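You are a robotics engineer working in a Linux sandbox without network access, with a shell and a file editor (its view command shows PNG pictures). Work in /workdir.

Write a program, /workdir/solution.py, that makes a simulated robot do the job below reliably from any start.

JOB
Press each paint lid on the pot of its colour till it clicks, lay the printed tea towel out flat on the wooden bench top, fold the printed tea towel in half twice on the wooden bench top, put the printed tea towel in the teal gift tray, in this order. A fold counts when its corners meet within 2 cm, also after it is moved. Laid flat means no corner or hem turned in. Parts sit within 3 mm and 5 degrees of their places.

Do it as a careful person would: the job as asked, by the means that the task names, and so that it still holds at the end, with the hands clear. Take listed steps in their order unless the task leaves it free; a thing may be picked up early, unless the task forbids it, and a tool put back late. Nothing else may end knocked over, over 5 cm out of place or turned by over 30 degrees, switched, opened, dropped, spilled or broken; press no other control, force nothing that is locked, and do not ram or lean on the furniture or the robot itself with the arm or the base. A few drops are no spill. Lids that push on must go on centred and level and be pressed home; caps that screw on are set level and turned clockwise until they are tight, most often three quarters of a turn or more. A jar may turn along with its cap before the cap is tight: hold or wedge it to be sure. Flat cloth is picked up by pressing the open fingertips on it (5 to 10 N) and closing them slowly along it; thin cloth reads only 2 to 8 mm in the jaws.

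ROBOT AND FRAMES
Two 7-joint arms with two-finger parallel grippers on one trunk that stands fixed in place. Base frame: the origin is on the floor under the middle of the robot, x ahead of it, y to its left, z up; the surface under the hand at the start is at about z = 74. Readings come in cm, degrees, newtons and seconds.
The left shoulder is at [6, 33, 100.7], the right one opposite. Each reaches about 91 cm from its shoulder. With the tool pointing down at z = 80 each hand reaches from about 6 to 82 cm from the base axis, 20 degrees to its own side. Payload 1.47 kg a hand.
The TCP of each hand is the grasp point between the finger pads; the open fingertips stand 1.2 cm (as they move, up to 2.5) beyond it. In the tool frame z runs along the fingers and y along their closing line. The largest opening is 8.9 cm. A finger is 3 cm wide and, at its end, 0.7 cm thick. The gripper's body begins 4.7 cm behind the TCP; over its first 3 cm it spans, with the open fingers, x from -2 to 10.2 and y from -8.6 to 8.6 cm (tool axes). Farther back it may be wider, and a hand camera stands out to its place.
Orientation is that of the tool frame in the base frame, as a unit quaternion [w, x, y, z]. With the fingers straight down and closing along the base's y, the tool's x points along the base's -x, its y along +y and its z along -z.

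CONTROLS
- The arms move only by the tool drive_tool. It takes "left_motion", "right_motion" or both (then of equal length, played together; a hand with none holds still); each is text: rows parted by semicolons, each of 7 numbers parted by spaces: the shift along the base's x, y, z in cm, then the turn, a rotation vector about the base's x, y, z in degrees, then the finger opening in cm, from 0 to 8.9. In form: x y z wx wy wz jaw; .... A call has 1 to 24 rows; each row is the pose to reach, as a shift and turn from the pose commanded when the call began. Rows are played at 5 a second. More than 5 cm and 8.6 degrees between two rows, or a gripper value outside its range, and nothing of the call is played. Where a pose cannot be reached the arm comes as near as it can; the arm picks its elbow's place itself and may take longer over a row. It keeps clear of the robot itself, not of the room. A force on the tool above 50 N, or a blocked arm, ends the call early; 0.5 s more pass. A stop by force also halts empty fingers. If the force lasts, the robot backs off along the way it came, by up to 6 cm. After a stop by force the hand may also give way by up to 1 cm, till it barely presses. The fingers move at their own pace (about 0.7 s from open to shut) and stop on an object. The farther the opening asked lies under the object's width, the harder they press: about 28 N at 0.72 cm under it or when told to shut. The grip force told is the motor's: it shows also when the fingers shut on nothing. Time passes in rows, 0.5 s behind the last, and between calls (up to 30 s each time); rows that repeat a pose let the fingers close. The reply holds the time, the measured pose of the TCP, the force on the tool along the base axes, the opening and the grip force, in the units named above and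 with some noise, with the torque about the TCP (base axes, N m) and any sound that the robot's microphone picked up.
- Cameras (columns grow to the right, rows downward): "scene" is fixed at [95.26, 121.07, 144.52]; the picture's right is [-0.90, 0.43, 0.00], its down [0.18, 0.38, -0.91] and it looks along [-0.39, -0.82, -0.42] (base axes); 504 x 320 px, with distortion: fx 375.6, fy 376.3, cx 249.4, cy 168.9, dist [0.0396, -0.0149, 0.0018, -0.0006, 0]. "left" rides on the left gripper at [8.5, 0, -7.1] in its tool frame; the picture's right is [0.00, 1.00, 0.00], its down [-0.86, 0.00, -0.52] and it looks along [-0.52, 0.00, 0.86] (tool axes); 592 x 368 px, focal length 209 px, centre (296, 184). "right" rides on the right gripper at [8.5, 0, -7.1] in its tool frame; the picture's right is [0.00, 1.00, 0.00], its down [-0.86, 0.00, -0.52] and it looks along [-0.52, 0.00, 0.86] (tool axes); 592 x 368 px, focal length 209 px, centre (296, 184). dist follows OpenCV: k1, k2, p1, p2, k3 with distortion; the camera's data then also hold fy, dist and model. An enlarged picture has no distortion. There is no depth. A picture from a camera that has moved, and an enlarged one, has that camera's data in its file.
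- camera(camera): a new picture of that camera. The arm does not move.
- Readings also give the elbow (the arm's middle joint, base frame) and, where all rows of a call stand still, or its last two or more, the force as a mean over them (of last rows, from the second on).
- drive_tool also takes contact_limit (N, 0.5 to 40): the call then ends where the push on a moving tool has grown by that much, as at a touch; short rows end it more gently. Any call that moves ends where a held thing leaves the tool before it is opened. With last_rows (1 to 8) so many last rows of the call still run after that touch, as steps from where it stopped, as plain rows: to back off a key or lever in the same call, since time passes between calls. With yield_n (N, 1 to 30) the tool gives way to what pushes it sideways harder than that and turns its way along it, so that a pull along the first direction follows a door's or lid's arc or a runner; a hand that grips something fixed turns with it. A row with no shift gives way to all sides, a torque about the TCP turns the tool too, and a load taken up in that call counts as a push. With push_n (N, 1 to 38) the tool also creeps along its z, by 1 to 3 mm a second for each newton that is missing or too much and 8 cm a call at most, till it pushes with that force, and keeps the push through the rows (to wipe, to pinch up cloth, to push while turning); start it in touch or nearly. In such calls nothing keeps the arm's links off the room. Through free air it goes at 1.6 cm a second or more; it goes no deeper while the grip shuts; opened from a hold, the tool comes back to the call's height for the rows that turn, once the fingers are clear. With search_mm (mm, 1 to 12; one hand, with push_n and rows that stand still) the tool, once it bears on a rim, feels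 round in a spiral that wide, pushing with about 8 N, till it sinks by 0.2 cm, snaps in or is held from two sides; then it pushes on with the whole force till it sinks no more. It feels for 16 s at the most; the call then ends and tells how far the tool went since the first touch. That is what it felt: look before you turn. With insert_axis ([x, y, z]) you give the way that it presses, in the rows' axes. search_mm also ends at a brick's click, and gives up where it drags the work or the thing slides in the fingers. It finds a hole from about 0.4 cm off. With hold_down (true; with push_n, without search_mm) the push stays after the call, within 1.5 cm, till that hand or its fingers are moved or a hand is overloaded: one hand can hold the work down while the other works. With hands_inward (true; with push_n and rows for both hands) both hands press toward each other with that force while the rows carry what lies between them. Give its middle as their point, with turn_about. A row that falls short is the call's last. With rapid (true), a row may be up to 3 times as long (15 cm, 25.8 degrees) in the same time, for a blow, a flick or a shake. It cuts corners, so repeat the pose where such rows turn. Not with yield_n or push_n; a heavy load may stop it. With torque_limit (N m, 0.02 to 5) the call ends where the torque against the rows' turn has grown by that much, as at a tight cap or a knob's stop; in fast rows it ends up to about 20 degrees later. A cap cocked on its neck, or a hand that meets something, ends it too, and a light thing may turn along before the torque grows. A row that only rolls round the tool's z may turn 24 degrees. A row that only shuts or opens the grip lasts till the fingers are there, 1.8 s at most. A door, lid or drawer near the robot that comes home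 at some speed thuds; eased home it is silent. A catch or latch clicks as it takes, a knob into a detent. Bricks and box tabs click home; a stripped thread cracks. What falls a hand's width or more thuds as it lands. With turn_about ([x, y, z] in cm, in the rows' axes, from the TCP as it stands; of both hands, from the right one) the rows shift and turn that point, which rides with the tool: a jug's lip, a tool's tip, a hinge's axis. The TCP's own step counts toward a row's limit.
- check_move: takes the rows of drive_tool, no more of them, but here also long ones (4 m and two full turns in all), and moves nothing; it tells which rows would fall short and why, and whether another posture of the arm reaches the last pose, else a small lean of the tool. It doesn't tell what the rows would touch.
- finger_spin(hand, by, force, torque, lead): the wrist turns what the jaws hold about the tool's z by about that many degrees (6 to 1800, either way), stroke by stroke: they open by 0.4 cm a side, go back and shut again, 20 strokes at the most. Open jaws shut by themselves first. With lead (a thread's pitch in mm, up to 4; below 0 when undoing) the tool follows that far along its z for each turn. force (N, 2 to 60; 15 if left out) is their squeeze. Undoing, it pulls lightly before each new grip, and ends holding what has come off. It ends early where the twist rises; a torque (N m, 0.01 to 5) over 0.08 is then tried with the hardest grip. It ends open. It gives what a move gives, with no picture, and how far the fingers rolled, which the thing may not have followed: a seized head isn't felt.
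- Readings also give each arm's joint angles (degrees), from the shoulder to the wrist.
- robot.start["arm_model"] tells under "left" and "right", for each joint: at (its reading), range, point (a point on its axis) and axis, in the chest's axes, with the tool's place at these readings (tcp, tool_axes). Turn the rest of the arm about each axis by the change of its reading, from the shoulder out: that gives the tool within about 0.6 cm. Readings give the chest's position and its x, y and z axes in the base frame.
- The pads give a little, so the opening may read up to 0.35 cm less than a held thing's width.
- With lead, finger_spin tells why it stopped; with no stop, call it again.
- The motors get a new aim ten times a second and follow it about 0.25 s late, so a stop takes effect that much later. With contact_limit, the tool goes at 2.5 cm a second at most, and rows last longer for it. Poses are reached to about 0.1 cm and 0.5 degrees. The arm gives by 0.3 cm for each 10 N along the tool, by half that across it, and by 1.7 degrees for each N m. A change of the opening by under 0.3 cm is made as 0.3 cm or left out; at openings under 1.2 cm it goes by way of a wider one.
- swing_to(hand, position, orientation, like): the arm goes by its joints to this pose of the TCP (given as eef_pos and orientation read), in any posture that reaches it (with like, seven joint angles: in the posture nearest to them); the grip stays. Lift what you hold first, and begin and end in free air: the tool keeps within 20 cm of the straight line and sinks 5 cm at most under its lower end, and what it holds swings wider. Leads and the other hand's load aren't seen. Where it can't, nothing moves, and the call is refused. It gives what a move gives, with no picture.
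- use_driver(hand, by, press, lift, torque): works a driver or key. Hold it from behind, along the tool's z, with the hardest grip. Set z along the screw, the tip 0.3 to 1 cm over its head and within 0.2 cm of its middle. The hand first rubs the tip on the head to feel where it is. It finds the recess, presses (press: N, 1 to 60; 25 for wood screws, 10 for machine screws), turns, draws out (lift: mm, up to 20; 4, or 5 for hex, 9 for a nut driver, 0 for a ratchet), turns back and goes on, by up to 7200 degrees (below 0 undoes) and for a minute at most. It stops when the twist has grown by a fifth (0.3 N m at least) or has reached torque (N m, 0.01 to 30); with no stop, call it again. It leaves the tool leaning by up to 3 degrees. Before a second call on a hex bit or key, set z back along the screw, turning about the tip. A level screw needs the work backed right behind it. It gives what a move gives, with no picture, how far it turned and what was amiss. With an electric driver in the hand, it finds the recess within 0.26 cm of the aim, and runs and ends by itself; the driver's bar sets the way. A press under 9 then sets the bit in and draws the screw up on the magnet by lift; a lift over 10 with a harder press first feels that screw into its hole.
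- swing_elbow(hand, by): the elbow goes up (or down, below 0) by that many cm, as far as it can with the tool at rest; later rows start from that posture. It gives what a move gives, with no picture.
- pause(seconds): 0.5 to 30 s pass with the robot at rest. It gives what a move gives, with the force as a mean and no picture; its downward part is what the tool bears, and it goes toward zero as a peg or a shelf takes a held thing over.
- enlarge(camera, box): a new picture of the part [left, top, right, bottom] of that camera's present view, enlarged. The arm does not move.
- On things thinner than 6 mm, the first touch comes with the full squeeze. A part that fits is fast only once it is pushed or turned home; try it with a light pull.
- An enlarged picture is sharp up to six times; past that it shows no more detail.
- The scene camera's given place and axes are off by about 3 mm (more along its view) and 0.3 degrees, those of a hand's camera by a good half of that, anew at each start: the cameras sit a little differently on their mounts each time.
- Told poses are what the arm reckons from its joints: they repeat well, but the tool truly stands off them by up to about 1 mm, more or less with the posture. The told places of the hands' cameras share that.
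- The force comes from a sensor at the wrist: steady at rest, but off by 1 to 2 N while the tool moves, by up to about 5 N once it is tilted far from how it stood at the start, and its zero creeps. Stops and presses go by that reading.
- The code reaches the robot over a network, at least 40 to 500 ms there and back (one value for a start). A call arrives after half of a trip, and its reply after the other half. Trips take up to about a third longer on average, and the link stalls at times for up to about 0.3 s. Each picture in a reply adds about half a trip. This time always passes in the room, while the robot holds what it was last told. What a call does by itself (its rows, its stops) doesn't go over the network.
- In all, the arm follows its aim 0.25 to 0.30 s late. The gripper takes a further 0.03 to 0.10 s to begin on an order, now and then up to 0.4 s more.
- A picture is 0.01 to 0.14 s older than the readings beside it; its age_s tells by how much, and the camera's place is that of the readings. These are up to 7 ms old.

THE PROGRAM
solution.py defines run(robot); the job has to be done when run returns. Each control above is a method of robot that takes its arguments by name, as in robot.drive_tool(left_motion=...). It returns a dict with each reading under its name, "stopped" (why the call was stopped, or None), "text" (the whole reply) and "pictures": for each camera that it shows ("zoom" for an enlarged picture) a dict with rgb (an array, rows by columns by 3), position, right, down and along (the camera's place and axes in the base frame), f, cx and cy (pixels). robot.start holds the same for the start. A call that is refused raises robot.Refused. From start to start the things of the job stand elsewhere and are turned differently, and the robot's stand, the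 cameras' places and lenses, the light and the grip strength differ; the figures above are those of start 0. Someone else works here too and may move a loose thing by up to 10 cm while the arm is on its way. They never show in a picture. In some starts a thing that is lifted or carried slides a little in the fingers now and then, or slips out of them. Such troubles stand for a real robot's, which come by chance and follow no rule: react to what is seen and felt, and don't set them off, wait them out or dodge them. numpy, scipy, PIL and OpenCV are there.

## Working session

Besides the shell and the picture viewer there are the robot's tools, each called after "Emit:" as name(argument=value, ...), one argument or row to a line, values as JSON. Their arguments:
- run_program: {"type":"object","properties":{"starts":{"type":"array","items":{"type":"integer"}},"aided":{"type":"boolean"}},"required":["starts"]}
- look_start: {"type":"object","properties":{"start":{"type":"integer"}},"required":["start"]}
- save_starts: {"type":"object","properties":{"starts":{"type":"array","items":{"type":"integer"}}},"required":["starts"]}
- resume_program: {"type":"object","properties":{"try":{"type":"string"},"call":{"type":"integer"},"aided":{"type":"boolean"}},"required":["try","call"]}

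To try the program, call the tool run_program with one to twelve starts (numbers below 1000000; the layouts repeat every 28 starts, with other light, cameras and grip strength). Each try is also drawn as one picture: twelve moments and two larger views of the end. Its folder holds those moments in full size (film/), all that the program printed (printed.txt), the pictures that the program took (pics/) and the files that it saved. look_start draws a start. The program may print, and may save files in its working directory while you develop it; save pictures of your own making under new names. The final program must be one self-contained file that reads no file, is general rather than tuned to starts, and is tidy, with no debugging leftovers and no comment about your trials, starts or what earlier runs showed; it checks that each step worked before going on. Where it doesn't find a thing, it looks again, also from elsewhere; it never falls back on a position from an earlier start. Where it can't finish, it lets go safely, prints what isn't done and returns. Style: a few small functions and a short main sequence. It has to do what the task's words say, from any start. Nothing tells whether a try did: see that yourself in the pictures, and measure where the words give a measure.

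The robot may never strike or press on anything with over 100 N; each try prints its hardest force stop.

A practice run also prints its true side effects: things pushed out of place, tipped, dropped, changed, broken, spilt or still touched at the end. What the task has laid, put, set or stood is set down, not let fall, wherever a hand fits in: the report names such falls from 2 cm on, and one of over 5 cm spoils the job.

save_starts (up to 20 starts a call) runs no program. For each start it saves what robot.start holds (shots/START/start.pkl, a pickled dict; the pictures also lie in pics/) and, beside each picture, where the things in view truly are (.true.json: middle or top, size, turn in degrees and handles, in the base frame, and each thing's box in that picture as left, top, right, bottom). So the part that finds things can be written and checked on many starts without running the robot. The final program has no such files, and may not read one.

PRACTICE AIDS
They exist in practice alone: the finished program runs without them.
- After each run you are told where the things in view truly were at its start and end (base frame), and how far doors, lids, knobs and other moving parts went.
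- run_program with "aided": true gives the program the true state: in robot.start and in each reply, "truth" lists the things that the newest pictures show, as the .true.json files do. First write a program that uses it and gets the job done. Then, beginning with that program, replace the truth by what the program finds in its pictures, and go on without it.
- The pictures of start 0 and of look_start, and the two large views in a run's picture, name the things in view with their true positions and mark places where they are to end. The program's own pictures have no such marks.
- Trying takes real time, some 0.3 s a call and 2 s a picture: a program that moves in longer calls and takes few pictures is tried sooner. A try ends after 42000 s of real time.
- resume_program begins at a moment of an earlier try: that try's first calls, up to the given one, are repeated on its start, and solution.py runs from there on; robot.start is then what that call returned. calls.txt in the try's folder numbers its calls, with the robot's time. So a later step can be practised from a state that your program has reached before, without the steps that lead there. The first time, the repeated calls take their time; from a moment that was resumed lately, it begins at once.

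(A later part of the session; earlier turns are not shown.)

View /workdir/tmp/a.png

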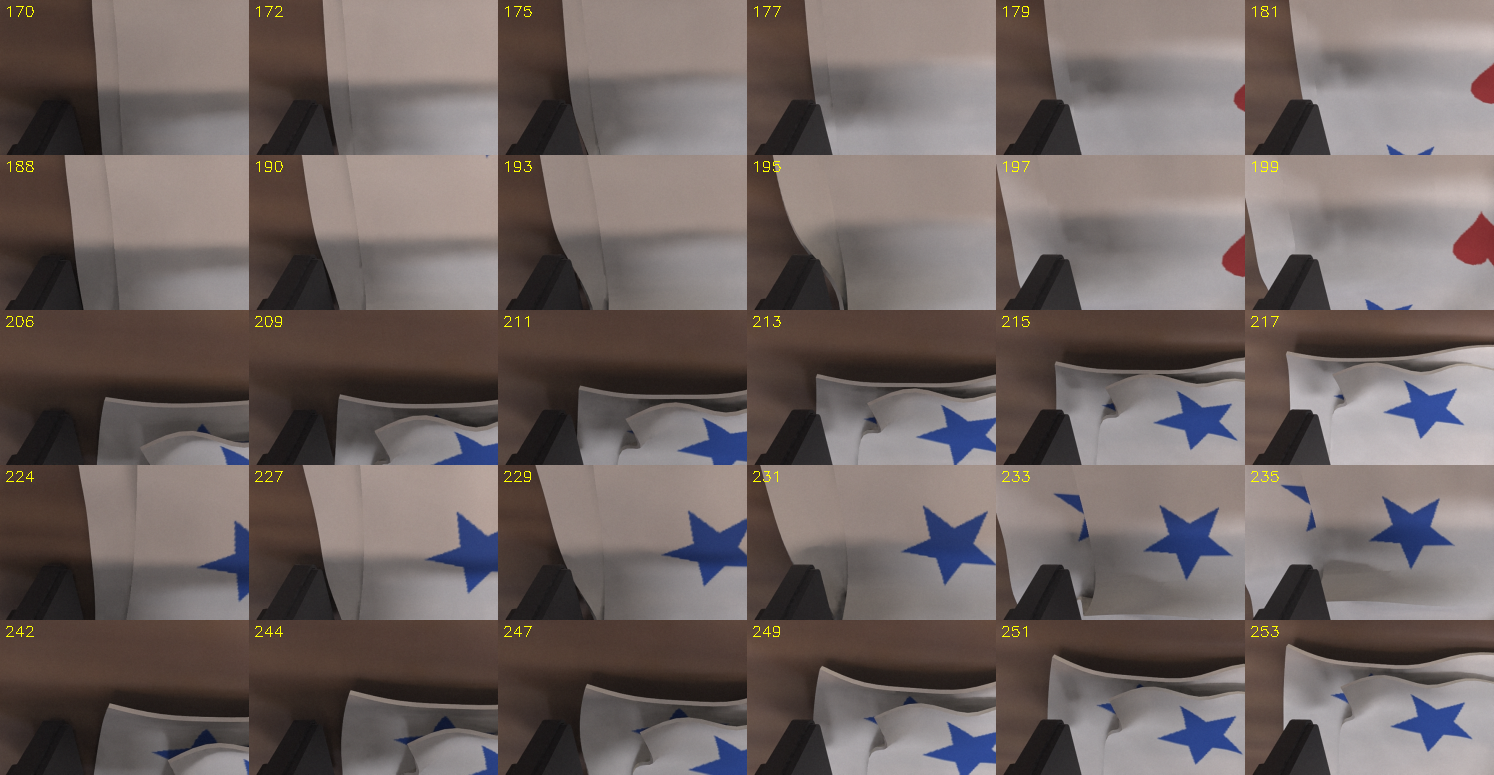

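```bash
cd /workdir; ls; wc -l src/*.py
```

```text
pics
runs
shots
solution.py
src
src_012
src_013
src_019
src_021
src_022
src_025
src_027
src_028
src_029
src_030
src_034
src_037
src_038
src_039
src_040
src_041
src_042
start0
tmp
tools
   210 src/base.py
   633 src/cloth.py
   130 src/clothsee.py
    73 src/dev.py
    44 src/devcloth.py
    94 src/dry.py
    17 src/e1.py
    57 src/e10.py
   115 src/e11.py
   114 src/e12.py
   119 src/e13.py
   152 src/e14.py
   121 src/e15.py
    10 src/e16.py
    19 src/e17.py
    35 src/e18.py
     9 src/e19.py
    18 src/e2.py
   114 src/e20.py
    12 src/e21.py
    48 src/e22.py
   132 src/e3.py
   167 src/e4.py
   107 src/e5.py
    22 src/e6.py
    26 src/e7.py
   289 src/e8.py
    25 src/e9.py
    66 src/geom.py
   163 src/lids.py
    92 src/lidsee.py
  3233 total
```

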